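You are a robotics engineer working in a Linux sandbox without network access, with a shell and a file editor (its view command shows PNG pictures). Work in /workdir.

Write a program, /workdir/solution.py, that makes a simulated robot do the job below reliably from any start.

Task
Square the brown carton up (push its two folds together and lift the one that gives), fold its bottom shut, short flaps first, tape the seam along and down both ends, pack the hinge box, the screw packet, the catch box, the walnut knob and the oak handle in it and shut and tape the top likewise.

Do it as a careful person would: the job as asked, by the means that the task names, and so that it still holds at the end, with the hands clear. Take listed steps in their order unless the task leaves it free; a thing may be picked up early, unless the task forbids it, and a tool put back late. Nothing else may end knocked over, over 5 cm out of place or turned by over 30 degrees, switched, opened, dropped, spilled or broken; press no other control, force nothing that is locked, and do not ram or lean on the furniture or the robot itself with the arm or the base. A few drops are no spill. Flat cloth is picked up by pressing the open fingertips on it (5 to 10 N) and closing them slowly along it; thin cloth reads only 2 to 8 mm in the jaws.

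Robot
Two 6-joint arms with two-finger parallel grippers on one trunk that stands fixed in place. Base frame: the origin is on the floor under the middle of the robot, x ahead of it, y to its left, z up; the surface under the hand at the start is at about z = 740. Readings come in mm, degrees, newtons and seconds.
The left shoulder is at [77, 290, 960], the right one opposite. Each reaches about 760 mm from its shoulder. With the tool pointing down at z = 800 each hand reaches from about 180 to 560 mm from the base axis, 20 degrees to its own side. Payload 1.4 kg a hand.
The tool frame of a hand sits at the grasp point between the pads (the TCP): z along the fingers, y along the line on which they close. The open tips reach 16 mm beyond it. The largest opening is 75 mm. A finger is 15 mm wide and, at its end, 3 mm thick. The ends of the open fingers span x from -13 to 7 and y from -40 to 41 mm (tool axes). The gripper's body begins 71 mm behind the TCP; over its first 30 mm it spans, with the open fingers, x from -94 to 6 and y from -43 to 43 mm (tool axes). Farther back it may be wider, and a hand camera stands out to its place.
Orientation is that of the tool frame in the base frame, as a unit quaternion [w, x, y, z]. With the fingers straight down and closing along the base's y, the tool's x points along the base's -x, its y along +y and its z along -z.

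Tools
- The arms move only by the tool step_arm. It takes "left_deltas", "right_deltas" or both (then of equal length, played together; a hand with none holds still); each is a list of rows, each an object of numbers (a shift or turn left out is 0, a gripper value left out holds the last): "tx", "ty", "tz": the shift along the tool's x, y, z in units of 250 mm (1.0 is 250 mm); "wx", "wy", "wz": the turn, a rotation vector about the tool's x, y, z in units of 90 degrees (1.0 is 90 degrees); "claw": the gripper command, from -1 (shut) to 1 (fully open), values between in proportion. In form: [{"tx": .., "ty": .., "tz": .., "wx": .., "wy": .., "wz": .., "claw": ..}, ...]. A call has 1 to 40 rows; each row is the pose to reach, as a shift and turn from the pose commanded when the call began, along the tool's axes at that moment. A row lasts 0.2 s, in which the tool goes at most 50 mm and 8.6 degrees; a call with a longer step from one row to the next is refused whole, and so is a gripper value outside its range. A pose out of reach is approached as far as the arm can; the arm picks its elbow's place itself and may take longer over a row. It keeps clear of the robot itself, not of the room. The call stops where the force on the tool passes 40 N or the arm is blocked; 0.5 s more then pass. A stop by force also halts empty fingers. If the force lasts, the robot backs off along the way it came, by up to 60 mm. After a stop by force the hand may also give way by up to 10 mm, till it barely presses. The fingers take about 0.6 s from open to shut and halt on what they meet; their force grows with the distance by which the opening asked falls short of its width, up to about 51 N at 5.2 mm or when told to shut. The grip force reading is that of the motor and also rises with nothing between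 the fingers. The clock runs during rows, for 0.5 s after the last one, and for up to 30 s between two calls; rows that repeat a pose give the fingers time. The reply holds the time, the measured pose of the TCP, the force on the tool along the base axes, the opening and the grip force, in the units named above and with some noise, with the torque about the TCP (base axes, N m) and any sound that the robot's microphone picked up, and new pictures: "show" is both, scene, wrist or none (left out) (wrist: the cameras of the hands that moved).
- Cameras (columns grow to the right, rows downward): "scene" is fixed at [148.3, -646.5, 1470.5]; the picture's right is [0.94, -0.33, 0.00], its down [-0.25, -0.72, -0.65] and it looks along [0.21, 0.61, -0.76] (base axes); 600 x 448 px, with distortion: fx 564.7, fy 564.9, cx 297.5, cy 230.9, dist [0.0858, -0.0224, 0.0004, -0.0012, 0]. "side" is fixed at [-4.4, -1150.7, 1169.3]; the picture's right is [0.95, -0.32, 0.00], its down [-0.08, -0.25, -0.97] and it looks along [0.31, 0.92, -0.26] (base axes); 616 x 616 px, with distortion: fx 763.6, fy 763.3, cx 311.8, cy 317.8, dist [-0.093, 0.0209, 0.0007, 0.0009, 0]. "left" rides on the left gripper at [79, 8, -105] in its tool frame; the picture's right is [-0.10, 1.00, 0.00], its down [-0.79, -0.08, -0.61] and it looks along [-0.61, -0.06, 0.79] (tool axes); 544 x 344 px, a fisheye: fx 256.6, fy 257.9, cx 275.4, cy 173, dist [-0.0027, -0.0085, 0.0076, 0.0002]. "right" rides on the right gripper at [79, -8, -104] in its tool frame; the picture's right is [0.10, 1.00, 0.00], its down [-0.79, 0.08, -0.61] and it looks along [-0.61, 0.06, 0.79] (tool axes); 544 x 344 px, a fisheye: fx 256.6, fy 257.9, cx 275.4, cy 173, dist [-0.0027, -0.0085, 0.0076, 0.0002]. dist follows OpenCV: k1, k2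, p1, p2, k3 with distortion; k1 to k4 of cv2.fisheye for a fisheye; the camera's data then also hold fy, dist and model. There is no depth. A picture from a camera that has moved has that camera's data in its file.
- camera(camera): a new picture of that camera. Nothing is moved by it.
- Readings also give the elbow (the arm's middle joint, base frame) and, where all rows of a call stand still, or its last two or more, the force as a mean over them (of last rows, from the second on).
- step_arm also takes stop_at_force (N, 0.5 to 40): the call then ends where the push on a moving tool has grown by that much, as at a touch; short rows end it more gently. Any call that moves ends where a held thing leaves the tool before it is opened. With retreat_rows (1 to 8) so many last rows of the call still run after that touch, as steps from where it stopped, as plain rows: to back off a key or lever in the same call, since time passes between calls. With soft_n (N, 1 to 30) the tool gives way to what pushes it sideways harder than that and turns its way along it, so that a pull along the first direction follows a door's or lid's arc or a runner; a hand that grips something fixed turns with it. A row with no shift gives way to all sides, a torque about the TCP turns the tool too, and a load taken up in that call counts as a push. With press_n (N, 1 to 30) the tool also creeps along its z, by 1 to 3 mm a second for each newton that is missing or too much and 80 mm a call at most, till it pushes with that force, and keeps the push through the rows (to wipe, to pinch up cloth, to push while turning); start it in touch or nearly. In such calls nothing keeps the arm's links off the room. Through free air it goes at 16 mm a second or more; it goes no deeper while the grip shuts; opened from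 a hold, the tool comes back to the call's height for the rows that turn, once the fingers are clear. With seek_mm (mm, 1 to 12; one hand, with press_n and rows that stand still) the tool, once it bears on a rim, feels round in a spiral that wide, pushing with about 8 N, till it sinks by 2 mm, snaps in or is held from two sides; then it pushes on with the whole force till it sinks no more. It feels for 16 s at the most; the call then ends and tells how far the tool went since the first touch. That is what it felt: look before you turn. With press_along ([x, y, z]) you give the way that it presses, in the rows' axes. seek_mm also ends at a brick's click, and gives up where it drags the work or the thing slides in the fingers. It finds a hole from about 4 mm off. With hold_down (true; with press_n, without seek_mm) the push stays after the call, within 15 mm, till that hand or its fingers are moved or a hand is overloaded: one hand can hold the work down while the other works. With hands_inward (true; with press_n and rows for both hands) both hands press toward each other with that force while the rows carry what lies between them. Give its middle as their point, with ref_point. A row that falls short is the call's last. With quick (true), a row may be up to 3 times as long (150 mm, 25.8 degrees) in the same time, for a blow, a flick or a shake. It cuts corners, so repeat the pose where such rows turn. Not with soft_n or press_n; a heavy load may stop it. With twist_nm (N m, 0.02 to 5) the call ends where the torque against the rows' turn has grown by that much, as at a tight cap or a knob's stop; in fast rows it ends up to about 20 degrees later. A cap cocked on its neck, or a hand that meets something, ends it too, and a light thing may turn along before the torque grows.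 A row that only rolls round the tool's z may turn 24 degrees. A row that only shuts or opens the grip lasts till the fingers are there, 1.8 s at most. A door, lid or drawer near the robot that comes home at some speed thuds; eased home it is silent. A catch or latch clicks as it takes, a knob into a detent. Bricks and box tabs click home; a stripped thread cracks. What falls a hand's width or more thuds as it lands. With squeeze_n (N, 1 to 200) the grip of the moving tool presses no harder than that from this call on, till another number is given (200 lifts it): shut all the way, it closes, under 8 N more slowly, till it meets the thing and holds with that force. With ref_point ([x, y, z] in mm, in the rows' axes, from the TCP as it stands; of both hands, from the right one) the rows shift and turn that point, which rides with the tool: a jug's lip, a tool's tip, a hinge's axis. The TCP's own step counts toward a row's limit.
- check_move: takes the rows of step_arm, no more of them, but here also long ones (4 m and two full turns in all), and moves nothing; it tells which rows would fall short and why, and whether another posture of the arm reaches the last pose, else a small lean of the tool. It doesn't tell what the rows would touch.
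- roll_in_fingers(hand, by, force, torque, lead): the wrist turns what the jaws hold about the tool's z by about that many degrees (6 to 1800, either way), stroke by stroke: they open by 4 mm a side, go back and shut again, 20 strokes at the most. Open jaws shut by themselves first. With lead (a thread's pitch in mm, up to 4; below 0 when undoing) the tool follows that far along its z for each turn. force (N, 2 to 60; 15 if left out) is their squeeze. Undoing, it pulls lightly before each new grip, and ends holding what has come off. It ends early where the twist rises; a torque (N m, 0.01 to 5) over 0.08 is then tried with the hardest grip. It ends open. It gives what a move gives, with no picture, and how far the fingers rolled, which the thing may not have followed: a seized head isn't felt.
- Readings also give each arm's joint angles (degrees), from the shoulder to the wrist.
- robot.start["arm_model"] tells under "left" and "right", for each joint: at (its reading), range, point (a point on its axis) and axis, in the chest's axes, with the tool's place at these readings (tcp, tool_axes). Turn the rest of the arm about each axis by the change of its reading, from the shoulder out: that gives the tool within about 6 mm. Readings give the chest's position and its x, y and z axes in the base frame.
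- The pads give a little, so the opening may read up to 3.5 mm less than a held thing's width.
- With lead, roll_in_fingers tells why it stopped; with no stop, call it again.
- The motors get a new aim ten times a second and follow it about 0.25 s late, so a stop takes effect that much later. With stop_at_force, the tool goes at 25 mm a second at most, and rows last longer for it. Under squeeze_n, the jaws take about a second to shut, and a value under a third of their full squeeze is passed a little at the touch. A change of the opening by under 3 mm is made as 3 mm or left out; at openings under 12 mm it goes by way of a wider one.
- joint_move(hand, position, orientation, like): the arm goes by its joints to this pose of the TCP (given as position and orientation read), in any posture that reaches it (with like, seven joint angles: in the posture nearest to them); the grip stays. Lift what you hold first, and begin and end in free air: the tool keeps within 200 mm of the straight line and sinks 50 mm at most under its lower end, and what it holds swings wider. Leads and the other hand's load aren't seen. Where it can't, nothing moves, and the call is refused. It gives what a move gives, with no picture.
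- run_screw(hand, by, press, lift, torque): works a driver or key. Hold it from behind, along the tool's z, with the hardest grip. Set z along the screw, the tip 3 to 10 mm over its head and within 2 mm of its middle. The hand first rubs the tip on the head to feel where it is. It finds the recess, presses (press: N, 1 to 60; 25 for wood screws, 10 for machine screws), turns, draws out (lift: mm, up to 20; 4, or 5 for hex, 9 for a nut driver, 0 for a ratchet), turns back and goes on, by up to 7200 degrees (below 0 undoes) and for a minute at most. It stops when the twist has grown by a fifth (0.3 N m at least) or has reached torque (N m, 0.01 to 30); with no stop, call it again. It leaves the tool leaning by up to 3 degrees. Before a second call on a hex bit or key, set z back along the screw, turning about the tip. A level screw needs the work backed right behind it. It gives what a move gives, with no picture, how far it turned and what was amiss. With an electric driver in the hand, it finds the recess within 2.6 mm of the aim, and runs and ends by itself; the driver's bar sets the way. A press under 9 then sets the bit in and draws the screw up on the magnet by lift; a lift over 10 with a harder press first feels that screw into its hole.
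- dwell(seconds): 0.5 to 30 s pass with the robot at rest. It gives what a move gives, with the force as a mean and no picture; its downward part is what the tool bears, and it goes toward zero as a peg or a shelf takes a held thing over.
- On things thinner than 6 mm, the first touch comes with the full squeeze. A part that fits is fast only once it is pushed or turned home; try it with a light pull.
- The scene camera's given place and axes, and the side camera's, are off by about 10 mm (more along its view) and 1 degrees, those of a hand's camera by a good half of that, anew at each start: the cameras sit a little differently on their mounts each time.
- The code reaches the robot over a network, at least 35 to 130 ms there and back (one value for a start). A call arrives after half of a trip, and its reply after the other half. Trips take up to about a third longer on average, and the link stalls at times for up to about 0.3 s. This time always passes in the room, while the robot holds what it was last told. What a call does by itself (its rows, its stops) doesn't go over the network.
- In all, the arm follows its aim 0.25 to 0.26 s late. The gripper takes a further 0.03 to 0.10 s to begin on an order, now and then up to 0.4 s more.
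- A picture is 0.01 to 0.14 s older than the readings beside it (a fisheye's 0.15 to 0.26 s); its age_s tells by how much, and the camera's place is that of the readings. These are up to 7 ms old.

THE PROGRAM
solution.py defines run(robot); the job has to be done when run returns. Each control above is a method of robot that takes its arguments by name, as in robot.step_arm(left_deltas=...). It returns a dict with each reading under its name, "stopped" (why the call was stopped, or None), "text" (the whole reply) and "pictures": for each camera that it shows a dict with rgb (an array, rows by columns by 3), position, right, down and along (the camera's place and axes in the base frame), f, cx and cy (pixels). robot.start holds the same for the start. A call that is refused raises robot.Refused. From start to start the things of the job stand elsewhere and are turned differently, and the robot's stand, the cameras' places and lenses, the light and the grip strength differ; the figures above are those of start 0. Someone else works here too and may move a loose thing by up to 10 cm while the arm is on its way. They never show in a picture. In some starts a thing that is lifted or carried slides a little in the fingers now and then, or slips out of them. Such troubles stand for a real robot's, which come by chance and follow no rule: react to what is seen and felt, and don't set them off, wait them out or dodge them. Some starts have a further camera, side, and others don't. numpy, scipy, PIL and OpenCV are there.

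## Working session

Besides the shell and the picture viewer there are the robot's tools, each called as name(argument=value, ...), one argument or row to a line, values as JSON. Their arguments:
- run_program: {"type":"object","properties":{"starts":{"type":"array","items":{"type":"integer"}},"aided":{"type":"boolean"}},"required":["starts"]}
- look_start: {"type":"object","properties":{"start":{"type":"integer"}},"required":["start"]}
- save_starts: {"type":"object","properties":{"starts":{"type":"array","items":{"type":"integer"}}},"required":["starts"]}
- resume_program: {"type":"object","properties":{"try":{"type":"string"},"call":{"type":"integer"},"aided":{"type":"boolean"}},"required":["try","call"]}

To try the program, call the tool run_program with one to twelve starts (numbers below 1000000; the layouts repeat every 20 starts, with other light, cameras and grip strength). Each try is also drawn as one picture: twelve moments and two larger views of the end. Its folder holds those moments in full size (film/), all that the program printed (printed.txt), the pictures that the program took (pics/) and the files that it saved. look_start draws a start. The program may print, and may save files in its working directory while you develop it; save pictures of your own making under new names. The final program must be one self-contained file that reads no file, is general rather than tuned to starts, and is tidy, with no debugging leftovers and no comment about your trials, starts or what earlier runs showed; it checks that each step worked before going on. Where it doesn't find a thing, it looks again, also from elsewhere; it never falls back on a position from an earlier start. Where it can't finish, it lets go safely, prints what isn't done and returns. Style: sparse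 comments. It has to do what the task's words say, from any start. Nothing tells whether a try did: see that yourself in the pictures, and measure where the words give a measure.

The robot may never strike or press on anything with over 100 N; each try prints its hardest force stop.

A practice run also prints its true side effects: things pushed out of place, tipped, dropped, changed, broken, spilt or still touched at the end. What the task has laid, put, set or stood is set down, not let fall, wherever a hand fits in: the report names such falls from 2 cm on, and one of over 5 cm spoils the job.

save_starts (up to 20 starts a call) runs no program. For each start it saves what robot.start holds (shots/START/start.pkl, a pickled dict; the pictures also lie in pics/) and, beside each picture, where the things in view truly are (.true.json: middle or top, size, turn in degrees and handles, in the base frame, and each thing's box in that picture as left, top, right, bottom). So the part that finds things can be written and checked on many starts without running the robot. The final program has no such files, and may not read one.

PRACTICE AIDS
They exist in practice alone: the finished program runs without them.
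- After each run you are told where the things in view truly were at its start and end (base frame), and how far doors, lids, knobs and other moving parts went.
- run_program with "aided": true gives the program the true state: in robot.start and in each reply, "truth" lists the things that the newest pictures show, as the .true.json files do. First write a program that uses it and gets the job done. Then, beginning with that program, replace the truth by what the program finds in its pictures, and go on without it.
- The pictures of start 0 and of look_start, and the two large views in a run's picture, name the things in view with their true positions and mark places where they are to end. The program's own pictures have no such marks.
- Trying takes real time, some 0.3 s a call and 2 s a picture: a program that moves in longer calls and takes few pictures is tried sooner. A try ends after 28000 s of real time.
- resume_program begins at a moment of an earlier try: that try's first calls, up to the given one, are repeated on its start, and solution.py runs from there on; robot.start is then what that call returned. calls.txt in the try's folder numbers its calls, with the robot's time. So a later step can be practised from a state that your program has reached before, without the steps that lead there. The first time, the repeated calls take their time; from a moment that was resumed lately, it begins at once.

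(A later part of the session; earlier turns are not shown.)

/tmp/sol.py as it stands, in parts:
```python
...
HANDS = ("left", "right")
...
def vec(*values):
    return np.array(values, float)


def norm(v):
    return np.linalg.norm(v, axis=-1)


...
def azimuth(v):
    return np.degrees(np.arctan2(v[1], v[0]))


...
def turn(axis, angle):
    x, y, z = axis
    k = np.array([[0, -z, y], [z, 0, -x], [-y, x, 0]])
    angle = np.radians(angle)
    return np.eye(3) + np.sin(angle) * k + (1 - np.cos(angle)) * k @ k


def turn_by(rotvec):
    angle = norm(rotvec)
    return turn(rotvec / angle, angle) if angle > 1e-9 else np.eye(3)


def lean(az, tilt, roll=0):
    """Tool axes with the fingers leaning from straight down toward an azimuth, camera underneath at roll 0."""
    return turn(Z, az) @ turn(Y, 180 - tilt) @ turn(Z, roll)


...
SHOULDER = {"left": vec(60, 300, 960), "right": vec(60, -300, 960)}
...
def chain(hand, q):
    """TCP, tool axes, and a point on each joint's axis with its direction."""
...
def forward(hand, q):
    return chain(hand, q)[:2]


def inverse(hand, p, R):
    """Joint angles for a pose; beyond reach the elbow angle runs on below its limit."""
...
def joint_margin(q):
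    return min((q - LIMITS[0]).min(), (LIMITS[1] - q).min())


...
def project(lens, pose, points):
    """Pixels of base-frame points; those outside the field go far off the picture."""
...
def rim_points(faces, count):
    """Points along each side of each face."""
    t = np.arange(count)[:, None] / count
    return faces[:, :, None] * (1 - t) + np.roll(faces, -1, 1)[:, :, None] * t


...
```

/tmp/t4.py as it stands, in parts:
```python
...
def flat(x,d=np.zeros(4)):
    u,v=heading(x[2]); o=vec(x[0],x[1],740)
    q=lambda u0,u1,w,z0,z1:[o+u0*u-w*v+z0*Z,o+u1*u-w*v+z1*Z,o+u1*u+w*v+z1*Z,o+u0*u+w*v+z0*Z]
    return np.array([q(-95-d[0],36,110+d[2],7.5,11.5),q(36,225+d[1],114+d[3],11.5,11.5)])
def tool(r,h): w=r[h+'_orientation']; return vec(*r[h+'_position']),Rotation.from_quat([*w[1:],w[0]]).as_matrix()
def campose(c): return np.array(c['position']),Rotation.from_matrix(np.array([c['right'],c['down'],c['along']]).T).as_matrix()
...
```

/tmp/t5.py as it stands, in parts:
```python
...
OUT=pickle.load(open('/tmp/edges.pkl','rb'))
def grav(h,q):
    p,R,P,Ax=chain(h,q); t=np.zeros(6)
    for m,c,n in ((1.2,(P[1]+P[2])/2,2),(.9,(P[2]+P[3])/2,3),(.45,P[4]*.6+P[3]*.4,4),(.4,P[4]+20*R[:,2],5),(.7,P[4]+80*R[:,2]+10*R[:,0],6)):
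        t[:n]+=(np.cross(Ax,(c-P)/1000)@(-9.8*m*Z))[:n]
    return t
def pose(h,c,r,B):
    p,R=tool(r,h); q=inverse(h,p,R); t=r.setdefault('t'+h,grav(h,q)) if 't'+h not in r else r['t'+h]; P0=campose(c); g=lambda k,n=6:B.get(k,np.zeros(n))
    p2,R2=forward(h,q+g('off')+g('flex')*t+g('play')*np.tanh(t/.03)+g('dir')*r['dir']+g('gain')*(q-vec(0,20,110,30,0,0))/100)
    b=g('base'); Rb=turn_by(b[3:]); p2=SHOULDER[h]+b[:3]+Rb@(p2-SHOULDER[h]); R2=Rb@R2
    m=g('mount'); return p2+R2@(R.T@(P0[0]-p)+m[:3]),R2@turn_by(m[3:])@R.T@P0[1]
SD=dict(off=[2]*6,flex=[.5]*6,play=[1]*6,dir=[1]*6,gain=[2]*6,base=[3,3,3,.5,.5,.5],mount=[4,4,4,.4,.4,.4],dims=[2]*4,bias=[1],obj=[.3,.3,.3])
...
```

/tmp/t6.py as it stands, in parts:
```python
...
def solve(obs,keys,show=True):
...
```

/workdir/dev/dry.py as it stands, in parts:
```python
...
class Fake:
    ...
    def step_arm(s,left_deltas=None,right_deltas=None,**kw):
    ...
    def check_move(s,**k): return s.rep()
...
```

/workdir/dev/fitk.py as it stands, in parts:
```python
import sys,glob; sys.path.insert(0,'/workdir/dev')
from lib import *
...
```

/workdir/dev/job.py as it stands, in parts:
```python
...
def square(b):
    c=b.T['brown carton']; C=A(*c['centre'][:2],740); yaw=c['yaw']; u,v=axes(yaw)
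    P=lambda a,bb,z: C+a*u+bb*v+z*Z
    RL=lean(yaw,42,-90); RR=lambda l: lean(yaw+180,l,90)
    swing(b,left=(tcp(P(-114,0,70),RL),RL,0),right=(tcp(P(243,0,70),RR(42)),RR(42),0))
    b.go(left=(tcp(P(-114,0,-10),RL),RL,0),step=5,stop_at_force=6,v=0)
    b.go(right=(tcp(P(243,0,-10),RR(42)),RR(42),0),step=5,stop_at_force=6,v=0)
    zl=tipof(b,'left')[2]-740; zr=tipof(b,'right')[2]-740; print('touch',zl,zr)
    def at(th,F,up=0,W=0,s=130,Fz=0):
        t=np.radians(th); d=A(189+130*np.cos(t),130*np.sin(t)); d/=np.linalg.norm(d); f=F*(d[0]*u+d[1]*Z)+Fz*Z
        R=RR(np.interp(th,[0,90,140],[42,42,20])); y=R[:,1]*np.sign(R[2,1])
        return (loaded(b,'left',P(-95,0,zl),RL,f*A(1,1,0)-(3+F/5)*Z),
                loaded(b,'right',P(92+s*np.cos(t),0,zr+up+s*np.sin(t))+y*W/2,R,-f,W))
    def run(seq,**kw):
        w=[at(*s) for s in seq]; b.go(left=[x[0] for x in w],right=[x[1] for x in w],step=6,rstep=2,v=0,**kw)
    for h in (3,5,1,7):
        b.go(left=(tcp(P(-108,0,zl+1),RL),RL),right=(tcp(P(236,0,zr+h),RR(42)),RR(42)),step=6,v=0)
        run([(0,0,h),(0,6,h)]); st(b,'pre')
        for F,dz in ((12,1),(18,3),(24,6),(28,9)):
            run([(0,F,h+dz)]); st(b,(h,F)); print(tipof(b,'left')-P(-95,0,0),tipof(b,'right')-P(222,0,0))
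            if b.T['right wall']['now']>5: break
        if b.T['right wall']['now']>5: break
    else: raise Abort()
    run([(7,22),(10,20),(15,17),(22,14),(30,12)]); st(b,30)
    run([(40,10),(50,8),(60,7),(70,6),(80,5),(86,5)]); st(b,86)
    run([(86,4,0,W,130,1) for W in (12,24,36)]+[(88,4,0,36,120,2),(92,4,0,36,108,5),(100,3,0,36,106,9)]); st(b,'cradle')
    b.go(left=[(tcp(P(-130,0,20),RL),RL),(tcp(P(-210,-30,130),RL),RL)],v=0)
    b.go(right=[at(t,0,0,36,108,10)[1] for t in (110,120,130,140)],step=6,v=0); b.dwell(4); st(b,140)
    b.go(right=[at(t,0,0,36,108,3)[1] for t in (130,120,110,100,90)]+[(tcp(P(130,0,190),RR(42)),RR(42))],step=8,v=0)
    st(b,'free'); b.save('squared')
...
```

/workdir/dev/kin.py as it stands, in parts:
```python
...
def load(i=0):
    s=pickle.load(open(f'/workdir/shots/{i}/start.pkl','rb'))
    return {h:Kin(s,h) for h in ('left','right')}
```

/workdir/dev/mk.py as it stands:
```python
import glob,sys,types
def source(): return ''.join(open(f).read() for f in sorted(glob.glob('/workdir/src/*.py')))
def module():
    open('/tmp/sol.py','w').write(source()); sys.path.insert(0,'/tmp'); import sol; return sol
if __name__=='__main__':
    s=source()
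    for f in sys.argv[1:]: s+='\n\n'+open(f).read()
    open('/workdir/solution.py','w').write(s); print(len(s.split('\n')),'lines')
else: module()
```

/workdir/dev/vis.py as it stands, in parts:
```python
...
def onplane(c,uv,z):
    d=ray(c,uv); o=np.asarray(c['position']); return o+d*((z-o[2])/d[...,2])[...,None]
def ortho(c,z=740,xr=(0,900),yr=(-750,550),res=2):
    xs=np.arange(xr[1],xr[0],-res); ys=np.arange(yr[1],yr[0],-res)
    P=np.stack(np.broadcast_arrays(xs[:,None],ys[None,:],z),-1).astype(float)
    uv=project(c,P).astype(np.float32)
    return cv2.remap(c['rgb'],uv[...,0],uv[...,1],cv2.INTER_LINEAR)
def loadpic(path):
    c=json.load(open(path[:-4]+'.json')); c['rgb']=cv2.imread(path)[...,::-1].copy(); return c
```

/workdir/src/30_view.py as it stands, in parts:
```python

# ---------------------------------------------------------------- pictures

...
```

View /workdir/v/m.png

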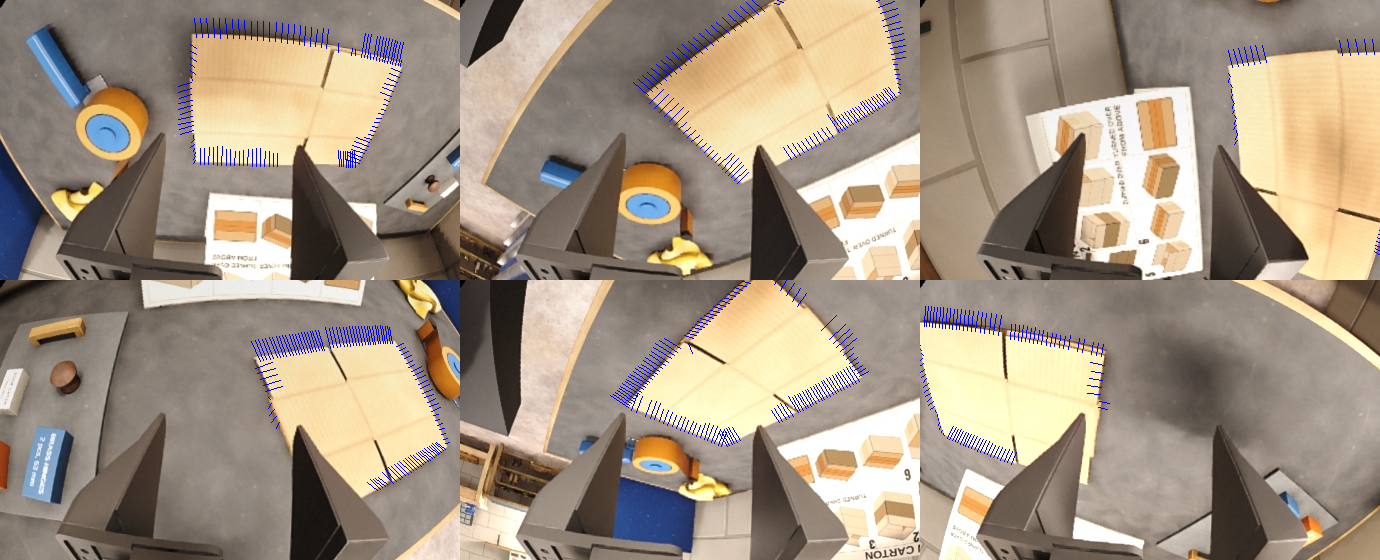

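```bash
cd /tmp; cat > t7.py <<'E'
from t6 import *
SD['base']=[15,15,15,.01,.01,.01]
import matplotlib
E
python3 t7.py 2>&1 | tail -1; cat > t7.py <<'E'
from t6 import *
SD['base']=[15,15,15,.01,.01,.01]
im=np.full((4*150,6*200,3),255,np.uint8); row=0
for st in (5,8):
    for h in HANDS:
        obs=[o for o in OUT[st] if o[0]==h]; prev=np.zeros(6); print(st,h)
        for o in obs: q=inverse(h,*tool(o[2],h)); o[2]['dir']=np.sign(q-prev); prev=q
        solve(obs,['dims','bias','obj','off','mount','flex','base','play','dir'])
        obs,B=solve(obs,['dims','bias','obj','off','mount','base'],False)
        A=rim_points(flat(obs[0][7]+B['obj'],B['dims']),24)[:,:,1:].reshape(-1,3)
        q0=inverse(h,vec(320,140 if h=='left' else -140,980),lean(0,0)); print('   home',forward(h,q0+B['off'])[0]+B['base'][:3]-forward(h,q0)[0]); M=[]
        for _,c,r,i,uv,n,*_ in obs:
            o=least_squares(lambda x:np.r_[((project(c,pose(h,c,r,dict(B,off=B['off']+x)),A[i])-uv)*n).sum(1)+B['bias'],x/vec(.3,.2,.2,.6,.6,.6)],np.zeros(6),loss='cauchy',f_scale=1); M.append(np.median(abs(o.fun)))
            for j in range(6):
                t=r['t'+h][j]/[1,12,8,3,1,.1][j] if j else inverse(h,*tool(r,h))[0]/70
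                cv2.circle(im,(int(j*200+100+90*t),int(row*150+75-60*o.x[j])),3,(0,0,255) if r['dir'][j]>0 else (255,0,0),-1); cv2.line(im,(j*200+100,0),(j*200+100,600),(200,)*3); cv2.line(im,(0,row*150+75),(1200,row*150+75),(200,)*3)
        row+=1; print('   free',np.median(M))
cv2.imwrite('/workdir/v/m.png',im)
E
python3 t7.py | sed 's/dims.*off/off/'
```

```text
ModuleNotFoundError: No module named 'matplotlib'
5 left
  med 0.47 p80 1.19 off[-1.19  0.04  0.07  1.62  0.06 -0.29] mount[ 3.69 -4.05 -3.12 -0.11  0.6   0.08] flex[ 0.    0.03  0.18  0.31  0.18 -0.01] base[21.31 10.23  1.98  0.   -0.   -0.  ] play[ 0.    0.01  0.02  0.14  0.12 -0.33] dir[-0.11  0.   -0.01 -0.02 -0.07 -0.17]
  med 0.69 p80 1.5 off mount base
   home [ 6.1  14.04 -0.8 ]
   free 0.31320886624401173
5 right
  med 0.44 p80 1.07 off[-0.78 -0.1   0.27 -2.59 -1.4   1.51] mount[-1.61 -1.19  1.11 -0.05 -0.57  0.09] flex[0.   0.02 0.03 0.2  0.19 0.02] base[-8.09 10.12  5.84  0.   -0.   -0.  ] play[ 0.   -0.02  0.07  0.06  0.04  0.32] dir[-0.13 -0.   -0.02  0.03 -0.03  0.  ]
  med 0.54 p80 1.32 off mount base
   home [5.01 8.89 0.49]
   free 0.3837610804572267
8 left
  med 0.45 p80 1.32 off[-0.06  0.64  0.01  1.93 -2.91  0.13] mount[-2.34  3.88  6.07  0.34  0.31 -0.08] flex[ 0.    0.05  0.07  0.53  0.66 -0.01] base[21.02  6.6   8.64  0.   -0.   -0.  ] play[ 0.    0.16  0.   -0.17  0.19 -0.02] dir[-0.06 -0.02 -0.01  0.01 -0.05 -0.04]
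  med 0.67 p80 1.63 off mount base
   home [10.38  5.99  0.02]
   free 0.34435877347474664
8 right
  med 0.47 p80 1.24 off[-1.15 -0.45  0.4   3.1   0.81  0.48] mount[-0.63  3.27 -2.74 -0.11 -0.69 -0.05] flex[0.   0.06 0.06 0.14 0.45 0.  ] base[17.97  4.9  -0.88  0.   -0.   -0.  ] play[ 0.   -0.11  0.1   0.1   0.02  0.06] dir[-0.12 -0.    0.   -0.02 -0.04 -0.02]
  med 0.59 p80 1.33 off mount base
   home [ 5.51 -5.03 -0.75]
   free 0.41412647278810233
```

View /workdir/v/m.png

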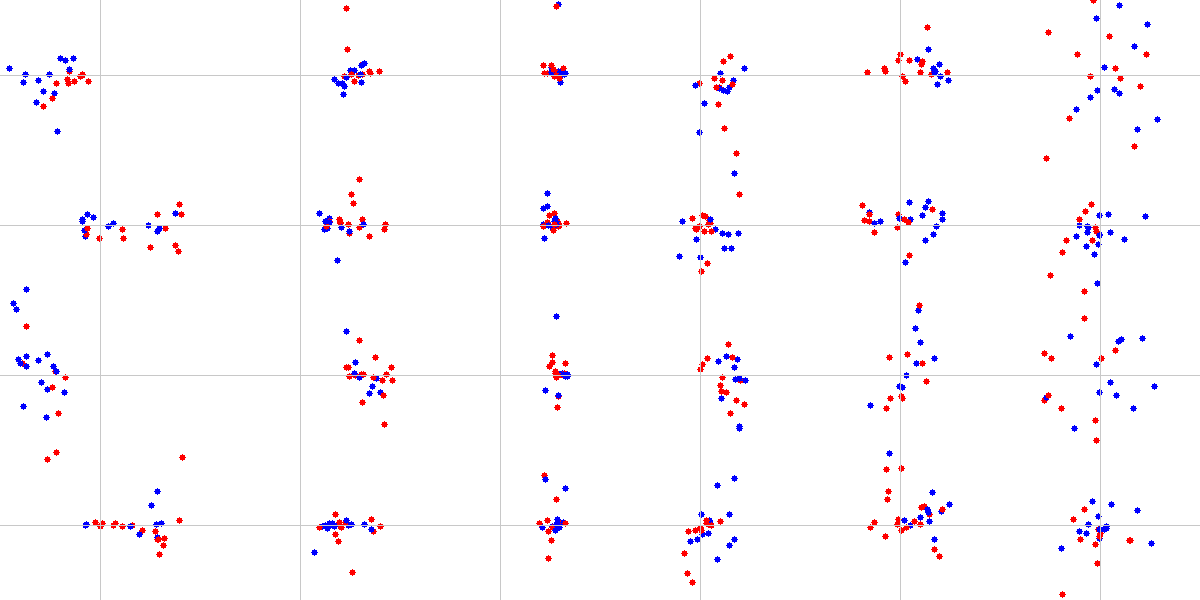

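```bash
cd /tmp; cat > t8.py <<'E'
from t6 import *
import t6
SD.update(base=[15]*3,polar=[15]*3,poff=[.3,.3,.3,1.5,1.5,1.5],link=[8]*5,hand=[3]*3,tilt=[1]*3,ax=[1]*6)
def pose(h,c,r,B):
    p,R=tool(r,h); q=inverse(h,p,R); t=r.setdefault('t'+h,grav(h,q)) if 't'+h not in r else r['t'+h]; P0=campose(c); g=lambda k,n=6:B.get(k,np.zeros(n))
    q2=q+g('flex')*t+g('play')*np.tanh(t/.03)+g('dir')*r['dir']
    p2,R2,P,Ax=chain(h,q2+g('off'))
    if 'poff' in B: p2=forward(h,q2+B['poff'])[0]
    p2=p2+g('base',3)+turn(Z,q[0])@g('polar',3)
    d=np.diff(P[:5],axis=0); p2=p2+g('link',5)@np.r_[d/norm(d)[:,None],[Ax[1]]]
    R2=turn_by(g('tilt',3))@R2@turn_by(g('hand',3))
    m=g('mount'); return p2+R2@(R.T@(P0[0]-p)+m[:3]),R2@turn_by(m[3:])@R.T@P0[1]
t6.pose=pose
for st in (5,8):
    for h in HANDS:
        obs=[o for o in OUT[st] if o[0]==h]; prev=np.zeros(6); print(st,h)
        for o in obs: q=inverse(h,*tool(o[2],h)); o[2]['dir']=np.sign(q-prev); prev=q
        for ex in (['base'],['polar'],['link'],['hand'],['tilt'],['poff','play','dir']): solve(obs,['dims','bias','obj','off','mount','flex']+ex,False)
        solve(obs,['dims','bias','obj','off','mount','flex','poff'])
E
python3 t8.py | sed 's/off mount flex//'
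```

```text
5 left
  med 0.6 p80 1.42  base
  med 0.74 p80 1.7  polar
  med 0.74 p80 1.64  link
  med 0.92 p80 2.0  hand
  med 0.66 p80 1.61  tilt
  med 0.66 p80 1.59  poff play dir
  med 0.79 p80 1.8 dims[-2.16  2.44  2.18  0.25] bias[1.16] obj[-0.19 -0.15  0.17] off[ 0.53  0.7   0.7   0.7  -0.37  0.35] mount[ 4.16 -3.53 -3.84 -0.03  0.7   0.07] flex[ 0.    0.03  0.13  0.55 -0.33  0.01] poff[ 0.73 -0.17 -0.35  1.    2.11 -0.31]
5 right
  med 0.5 p80 1.23  base
  med 0.62 p80 1.35  polar
  med 0.6 p80 1.31  link
  med 0.67 p80 1.52  hand
  med 0.55 p80 1.42  tilt
  med 0.54 p80 1.3  poff play dir
  med 0.67 p80 1.49 dims[-6.1   3.77  2.17 -2.12] bias[0.15] obj[ 0.23 -0.19  0.18] off[-0.21 -0.85 -0.85 -0.85 -1.16  1.55] mount[-3.6   0.89 -2.18 -0.03 -0.42  0.06] flex[ 0.    0.05  0.08 -0.14  0.01  0.15] poff[ 0.29 -0.38  0.08 -1.85 -2.14  0.05]
8 left
  med 0.52 p80 1.35  base
  med 0.55 p80 1.53  polar
  med 0.56 p80 1.48  link
  med 0.85 p80 1.96  hand
  med 0.58 p80 1.6  tilt
  med 0.69 p80 1.65  poff play dir
  med 0.73 p80 1.76 dims[-2.68  1.34  2.73 -0.6 ] bias[0.17] obj[-0.31 -0.09  0.16] off[ 1.03  0.51  0.51  0.51 -3.16  0.75] mount[-3.33  5.39  9.56  0.46  0.42 -0.05] flex[ 0.    0.06  0.05  0.91  0.98 -0.13] poff[ 1.7  -0.   -0.66  1.29 -2.27  0.58]
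8 right
  med 0.53 p80 1.25  base
  med 0.72 p80 1.59  polar
  med 0.59 p80 1.34  link
  med 0.85 p80 1.75  hand
  med 0.75 p80 1.66  tilt
  med 0.72 p80 1.69  poff play dir
  med 0.82 p80 1.81 dims[2.23 2.45 7.66 3.07] bias[1.3] obj[-0.38  0.    0.02] off[-0.52  1.6   1.6   1.6   0.57  0.6 ] mount[ 3.18  3.42  0.47 -0.06 -0.62 -0.03] flex[ 0.   -0.06 -0.4   1.02  0.16  0.01] poff[-0.97  0.31  0.02  4.01  0.86  0.37]
```

```bash
cd /workdir; cat > /tmp/t9.py <<'E'
import sys; sys.path.insert(0,'/workdir/dev')
from vis import *
ims=[]
for i in (0,1,2,7,8,9,11,13,17,19):
    best=None
    for j in (i,i+20):
        s=pickle.load(open(f'/workdir/shots/{j}/start.pkl','rb'))['pictures']; o=ortho(s['scene'],740,(50,950),(-800,700),4)
        if best is None or (o.sum(2)>0).sum()>(best[0].sum(2)>0).sum(): best=o,s
    o,s=best
    for c in ('right',):
        w=ortho(s[c],740,(50,950),(-800,700),4); o=np.where((o.sum(2)>0)[...,None],o,w)
    o=o[...,::-1].copy(); cv2.putText(o,str(i),(3,18),0,.6,(0,255,255),2)
    for x in range(200,950,200):
        for y in range(-600,700,300): cv2.circle(o,((700-y)//4,(950-x)//4),1,(0,255,0),-1)
    ims.append(o)
ims+=[ims[0]*0]*2
cv2.imwrite('/workdir/v/m.png',np.vstack([np.hstack(ims[i:i+4]) for i in range(0,12,4)]))
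import json
for i in range(20):
    T={t['name']:t for j in (i,i+20) for c in('scene','left','right','side') for t in json.load(open(f'/workdir/shots/{j}/pics/000_{c}.true.json'))['things']}
    print(i,*[(n[:5],T[n]['centre'][:2],T[n]['yaw']) for n in ('brown carton','fittings board','blue tape gun','carton leaflet') if n in T])
E
python3 /tmp/t9.py
```

```text
0 ('brown', [326.0, -127.0], -79.0) ('fitti', [354.0, 220.0], -165.0)
1 ('brown', [423.0, -116.0], -93.0) ('fitti', [515.0, 214.0], -135.0)
2 ('brown', [403.0, -121.0], -77.0) ('fitti', [472.0, 235.0], -10.0)
3 ('brown', [397.0, -117.0], -92.0) ('fitti', [404.0, 214.0], -36.0)
4 ('brown', [357.0, -202.0], -98.0)
5 ('brown', [418.0, -114.0], -79.0) ('fitti', [365.0, 295.0], 146.0)
6 ('brown', [455.0, -164.0], -58.0) ('fitti', [433.0, 177.0], -139.0)
7 ('brown', [351.0, -203.0], -151.0) ('carto', [551.0, -449.0], -133.0)
8 ('brown', [465.0, -179.0], -92.0)
9 ('brown', [334.0, -55.0], -65.0)
10 ('brown', [390.0, -185.0], -111.0) ('fitti', [508.0, 159.0], -123.0)
11 ('brown', [404.0, -106.0], -79.0)
12 ('brown', [394.0, -131.0], -107.0)
13 ('fitti', [585.0, 177.0], -74.0)
14 ('brown', [410.0, -203.0], -75.0)
15 ('brown', [399.0, -125.0], -77.0) ('fitti', [437.0, 181.0], 82.0)
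16 ('brown', [290.0, -52.0], -91.0) ('fitti', [387.0, 216.0], -94.0)
17 ('brown', [422.0, -147.0], -100.0)
18 ('brown', [474.0, -147.0], -87.0) ('fitti', [540.0, 218.0], 78.0)
19 ('brown', [367.0, -166.0], -84.0) ('fitti', [419.0, 171.0], -10.0)
```

View /workdir/v/m.png

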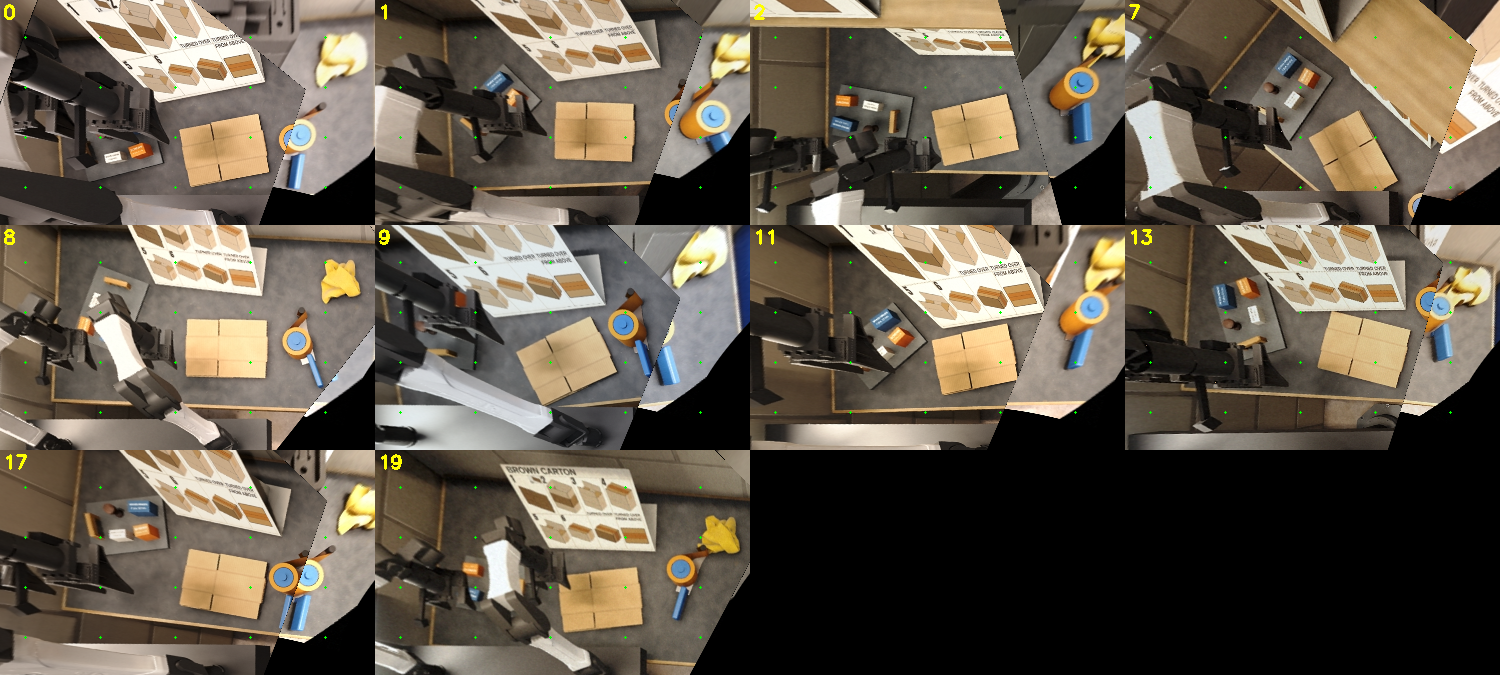

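```bash
cd /workdir; cat > /tmp/probe.py <<'E'
def run(robot):
    import pickle
    s=robot.start; rng=np.random.default_rng(1); out=[]
    def tool(r,h): w=r[h+'_orientation']; return vec(*r[h+'_position']),Rotation.from_quat([*w[1:],w[0]]).as_matrix()
    h='right'; p0,R0=tool(s,h)
    def rows(ws,p0,R0): return [dict(zip(('tx','ty','tz','wx','wy','wz'),map(float,np.r_[R0.T@(p-p0)/250,Rotation.from_matrix(R0.T@R).as_rotvec()/(np.pi/2)]))) for p,R in ws]
    def probe(kind,lo,hi,dirs,n,other):
        k=0
        while k<n:
            p=rng.uniform(lo,hi); R=lean(azimuth(p-SHOULDER[h])+rng.uniform(-90,90),rng.uniform(0,90),rng.uniform(-110,110)); d=dirs[k%len(dirs)]
            if kind=='body' and d[2]: p=p+vec(-70,0,110)
            ws=[(p+5*i*d,R) for i in range(36)]; ws=[w for w in itertools.takewhile(lambda w:joint_margin(inverse(h,*w))>5,ws)]
            if len(ws)<24: continue
            qa,qb=inverse(h,p0,R0),inverse(h,*ws[0]); ws=[forward(h,qa+(qb-qa)*f) for f in (.25,.5,.75)]+ws
            try: r=robot.check_move(right_deltas=rows(ws,p0,R0))
            except robot.Refused as e: r=str(e)
            out.append((kind,ws,r['text'] if isinstance(r,dict) else r,other)); k+=1
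    probe('arm',[250,-120,830],[430,-60,1050],[Y],90,tool(s,'left'))
    pl,Rl=tool(s,'left'); qa,qb=inverse('left',pl,Rl),vec(-10,-10,90,20,0,0)
    r=robot.step_arm(left_deltas=rows([forward('left',qa+(qb-qa)*i/25) for i in range(1,26)],pl,Rl))
    probe('body',[280,-250,760],[340,120,920],[-X,-X,-Z],200,tool(r,'left'))
    pickle.dump(out,open('probe.pkl','wb')); print(out[0][2][:300]); print(out[-1][2][:300])
E
python3 dev/mk.py /tmp/probe.py; python3 - <<'E'
import sys; sys.path.insert(0,'/workdir/dev')
from vis import *
c=loadpic('/workdir/start0/pics/000_side.png'); d=loadpic('/workdir/start0/pics/000_scene.png')
for z in (880,890,900): print(z,onplane(c,[[249,431],[5,456],[135,400],[42,327]],z).round().tolist(),onplane(d,[[260,440],[172,190]],z).round().tolist())
E
```

```text
180 lines
880 [[149.0, -504.0, 880.0], [-69.0, -492.0, 880.0], [55.0, -390.0, 880.0], [-41.0, -64.0, 880.0]] [[184.0, -427.0, 880.0], [168.0, -37.0, 880.0]]
890 [[144.0, -527.0, 890.0], [-67.0, -515.0, 890.0], [53.0, -416.0, 890.0], [-40.0, -102.0, 890.0]] [[184.0, -431.0, 890.0], [168.0, -48.0, 890.0]]
900 [[139.0, -549.0, 900.0], [-65.0, -538.0, 900.0], [51.0, -442.0, 900.0], [-39.0, -139.0, 900.0]] [[183.0, -435.0, 900.0], [168.0, -58.0, 900.0]]
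```

run_program(
  starts=[8],
  aided=true,
)

```text
start 8: the program ran to its end; ended at 24 s after 291 calls; force stops 0; side effects: none; picture: runs/063_start8/film.png
truly, at the start (base frame, mm): brown carton middle [465.0, -179.0, 742.0], turned -92.0 degrees; hinge box middle [516.0, 198.0, 761.0], turned 154.0 degrees; brown carton inside top [423.0, -178.0, 808.0], turned -92.0 degrees; screw packet middle [544.0, 288.0, 763.0], turned 165.0 degrees; catch box middle [639.0, 250.0, 759.0], turned 158.0 degrees; walnut knob middle [618.0, 158.0, 765.0], turned 70.0 degrees; oak handle middle [714.0, 173.0, 760.0], turned 76.0 degrees; brown carton left bottom flap middle [388.0, -146.0, 748.0], turned to 0.0 degrees (shut 90.0, open 0.0); brown carton front bottom flap middle [384.0, -176.0, 742.0], turned to 0.0 degrees (shut 90.0, open 0.0); brown carton left wall middle [466.0, -149.0, 748.0], turned to 2.0 degrees (shut 90.0, open 0.0); brown carton back bottom flap middle [380.0, -306.0, 750.0], turned to 0.0 degrees (shut 90.0, open 0.0); brown carton right bottom flap middle [383.0, -336.0, 744.0], turned to -0.0 degrees (shut 90.0, open 0.0); brown carton back wall middle [461.0, -309.0, 750.0], turned to 178.0 degrees (shut 90.0, open 0.0); brown carton left top flap middle [543.0, -151.0, 748.0], turned to 0.0 degrees (shut 90.0, open 0.0); brown carton right wall middle [460.0, -339.0, 744.0], turned to 2.0 degrees (shut 90.0, open 0.0); brown carton front top flap middle [546.0, -181.0, 742.0], turned to 0.0 degrees (shut 90.0, open 0.0)
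truly, at the end (base frame, mm): brown carton middle [465.0, -179.0, 742.0], turned -92.0 degrees; hinge box middle [516.0, 198.0, 761.0], turned 154.0 degrees; brown carton inside top [423.0, -178.0, 808.0], turned -92.0 degrees; screw packet middle [544.0, 288.0, 763.0], turned 165.0 degrees; catch box middle [639.0, 250.0, 759.0], turned 158.0 degrees; walnut knob middle [618.0, 158.0, 765.0], turned 70.0 degrees; oak handle middle [714.0, 173.0, 760.0], turned 76.0 degrees; brown carton left bottom flap middle [388.0, -146.0, 748.0], turned to 0.0 degrees (shut 90.0, open 0.0); brown carton front bottom flap middle [384.0, -176.0, 742.0], turned to 0.0 degrees (shut 90.0, open 0.0); brown carton left wall middle [466.0, -149.0, 748.0], turned to 2.0 degrees (shut 90.0, open 0.0); brown carton back bottom flap middle [380.0, -306.0, 750.0], turned to 0.0 degrees (shut 90.0, open 0.0); brown carton right bottom flap middle [383.0, -336.0, 744.0], turned to -0.0 degrees (shut 90.0, open 0.0); brown carton back wall middle [461.0, -309.0, 750.0], turned to 178.0 degrees (shut 90.0, open 0.0); brown carton left top flap middle [543.0, -151.0, 748.0], turned to 0.0 degrees (shut 90.0, open 0.0); brown carton right wall middle [460.0, -339.0, 744.0], turned to 2.0 degrees (shut 90.0, open 0.0); brown carton front top flap middle [546.0, -181.0, 742.0], turned to 0.0 degrees (shut 90.0, open 0.0)
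truly, parts that move: brown carton left bottom flap turns from 90 (shut) to 0 (open) degrees: 0 at the start, 0 to 0 on the way, 0 at the end; brown carton front bottom flap turns from 90 (shut) to 0 (open) degrees: 0 at the start, 0 to 0 on the way, 0 at the end; brown carton left wall turns from 90 (shut) to 0 (open) degrees: 2 at the start, 2 to 2 on the way, 2 at the end; brown carton back bottom flap turns from 90 (shut) to 0 (open) degrees: 0 at the start, 0 to 0 on the way, 0 at the end; brown carton right bottom flap turns from 90 (shut) to 0 (open) degrees: -0 at the start, -0 to -0 on the way, -0 at the end; brown carton back wall turns from 90 (shut) to 0 (open) degrees: 178 at the start, 178 to 178 on the way, 178 at the end; brown carton left top flap turns from 90 (shut) to 0 (open) degrees: 0 at the start, 0 to 0 on the way, 0 at the end; brown carton right wall turns from 90 (shut) to 0 (open) degrees: 2 at the start, 2 to 2 on the way, 2 at the end
right hand would fall short: row 19, 20, 21, 22, 23, 24, 25, 26, 27, 28, 29, 30, 31, 32, 33, 34, 35, 36, 37, 38, 39 (row 19: the arm would meet the other arm; short by 8.0 mm and 0.0 degrees; no clear posture reaches the last pose from here)
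right hand would fall short: row 23, 24, 25, 26, 27, 28, 29, 30, 31, 32, 33, 34, 35, 36, 37, 38, 39 (row 23: the arm would meet the robot's body; short by 9.0 mm and 0.0 degrees; no clear posture reaches the last pose from here)
```

```bash
cd /workdir; cat > /tmp/t10.py <<'E'
import sys,re; sys.path.insert(0,'/workdir/dev')
import mk,pickle; from sol import *
from scipy.optimize import least_squares
np.set_printoptions(precision=0,suppress=True,linewidth=200)
S=[];FREE=[]
for kind,ws,t,other in pickle.load(open('/workdir/runs/063_start8/probe.pkl','rb')):
    m=re.search(r'\(row (\d+): the arm would meet (.*?); short by ([\d.]+) mm and ([\d.]+)',t); o=chain('left',inverse('left',*other))
    if m and int(m[1])>4 and float(m[4])<1:
        i=int(m[1])-1; d=(ws[i][0]-ws[i-1][0])/5; S.append((m[2],chain('right',inverse('right',ws[i][0]-d*(float(m[3])-1),ws[i][1])),o))
    elif not m and 'short' not in t: FREE.append((kind,chain('right',inverse('right',*ws[-1])),o))
print(len(S),len(FREE),{s[0] for s in S})
H0=np.array([[-3,40,10,9],[-15,42,-25,20],[-10,45,-60,20],[-86,40,-72,10],[-18,22,-88,26],[-70,22,-88,26],[-44,0,-125,35],[79,0,-105,22],[35,0,-120,5]],float)
W0=np.array([[0,0,40],[0,55,35],[-74,0,45]],float); F0=np.array([[.0,55],[.3,35],[.55,35],[.8,35]])
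x0=np.r_[H0.ravel(),W0.ravel(),F0.ravel(),165,880,-40,30]
def spheres(c,x):
    H=x[:36].reshape(-1,4); W=x[36:45].reshape(-1,3); F=x[45:53].reshape(-1,2); p,R,P,Ax=c
    return np.r_[p+H[:,:3]@R.T,p+(H[:,:3]*[1,-1,1])@R.T,P[4]+W[:,:1]*(P[4]-P[3])/74+W[:,1:2]*Ax[4],P[2]+F0[:,:1]*(P[3]-P[2])],np.r_[H[:,3],H[:,3],W[:,2],F[:,1]]
def clear(s,x,arg=False):
    c,r=spheres(s[1],x)
    if 'arm' in s[0]: c2,r2=spheres(s[2],x); d=(norm(c[:,None]-c2)-r2).min(1)-r
    else:
        e=np.c_[c[:,0]-x[-4],c[:,2]-x[-3]]; d=np.minimum(norm(np.maximum(e,0))+np.minimum(e.max(1),0),np.hypot(c[:,0]-x[-2],c[:,1])-x[-1])-r
    return d.argmin() if arg else d.min()
o=least_squares(lambda x:np.r_[[clear(s,x) for s in S],[min(0,clear(s,x)) for s in FREE],(x-x0)/4],x0,loss='soft_l1',f_scale=3); x=o.x
print(x[:36].reshape(-1,4).tolist() and x[:36].reshape(-1,4),x[36:45].reshape(-1,3),x[45:53],x[-4:])
for k in ('arm','body'): print(k,np.percentile([clear(s,x) for s in S if k in s[0]],[0,5,25,50,75,95,100]),np.bincount([clear(s,x,1) for s in S if k in s[0]]),sorted(round(clear(s,x)) for s in FREE if k in s[0])[:8])
print([(int(clear(s,x)),spheres(s[1],x)[0][clear(s,x,1)].round().tolist()) for s in S+FREE if 'body' in s[0] and clear(s,x)<-6])
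E
python3 /tmp/t10.py
```

```text
205 69 {'the other arm', "the robot's body"}
[[   1.   40.   10.    3.]
 [ -15.   49.  -34.   11.]
 [  -4.   53.  -61.    7.]
 [ -80.   46.  -63.   14.]
 [ -15.   24.  -92.    4.]
 [ -70.   19.  -87.    8.]
 [ -37.   -3. -136.   26.]
 [  85.    1. -119.    9.]
 [  34.    0. -118.    1.]] [[ -9.  12.  35.]
 [ -3.  66.  37.]
 [-79.   0.  52.]] [-0. 55.  0. 35.  1. 33.  1. 35.] [169. 866. -45.  25.]
arm [-10.  -8.  -1.   0.   2.   7.  18.] [ 0  3  2  5  0  0  0  0  0  1  1  0  3  0  0  1  0  0  0 36  1] [-5, -4, -2, -2, -1, -1, 0, 0]
body [-11.  -6.  -3.  -0.   3.  18.  86.] [18 16 22 19  0  1  0 19  0 14  6  8  0  0  0  0 26  0  1  1  1] [-2, -1, 0, 4, 4, 8, 8, 10]
[(-6, [161.0, -4.0, 862.0]), (-7, [164.0, 9.0, 767.0]), (-7, [170.0, -142.0, 827.0]), (-7, [170.0, -141.0, 865.0]), (-7, [173.0, -17.0, 845.0]), (-6, [172.0, -241.0, 858.0]), (-6, [166.0, -186.0, 868.0]), (-6, [168.0, -137.0, 868.0]), (-6, [172.0, -125.0, 873.0]), (-10, [164.0, -8.0, 866.0])]
```

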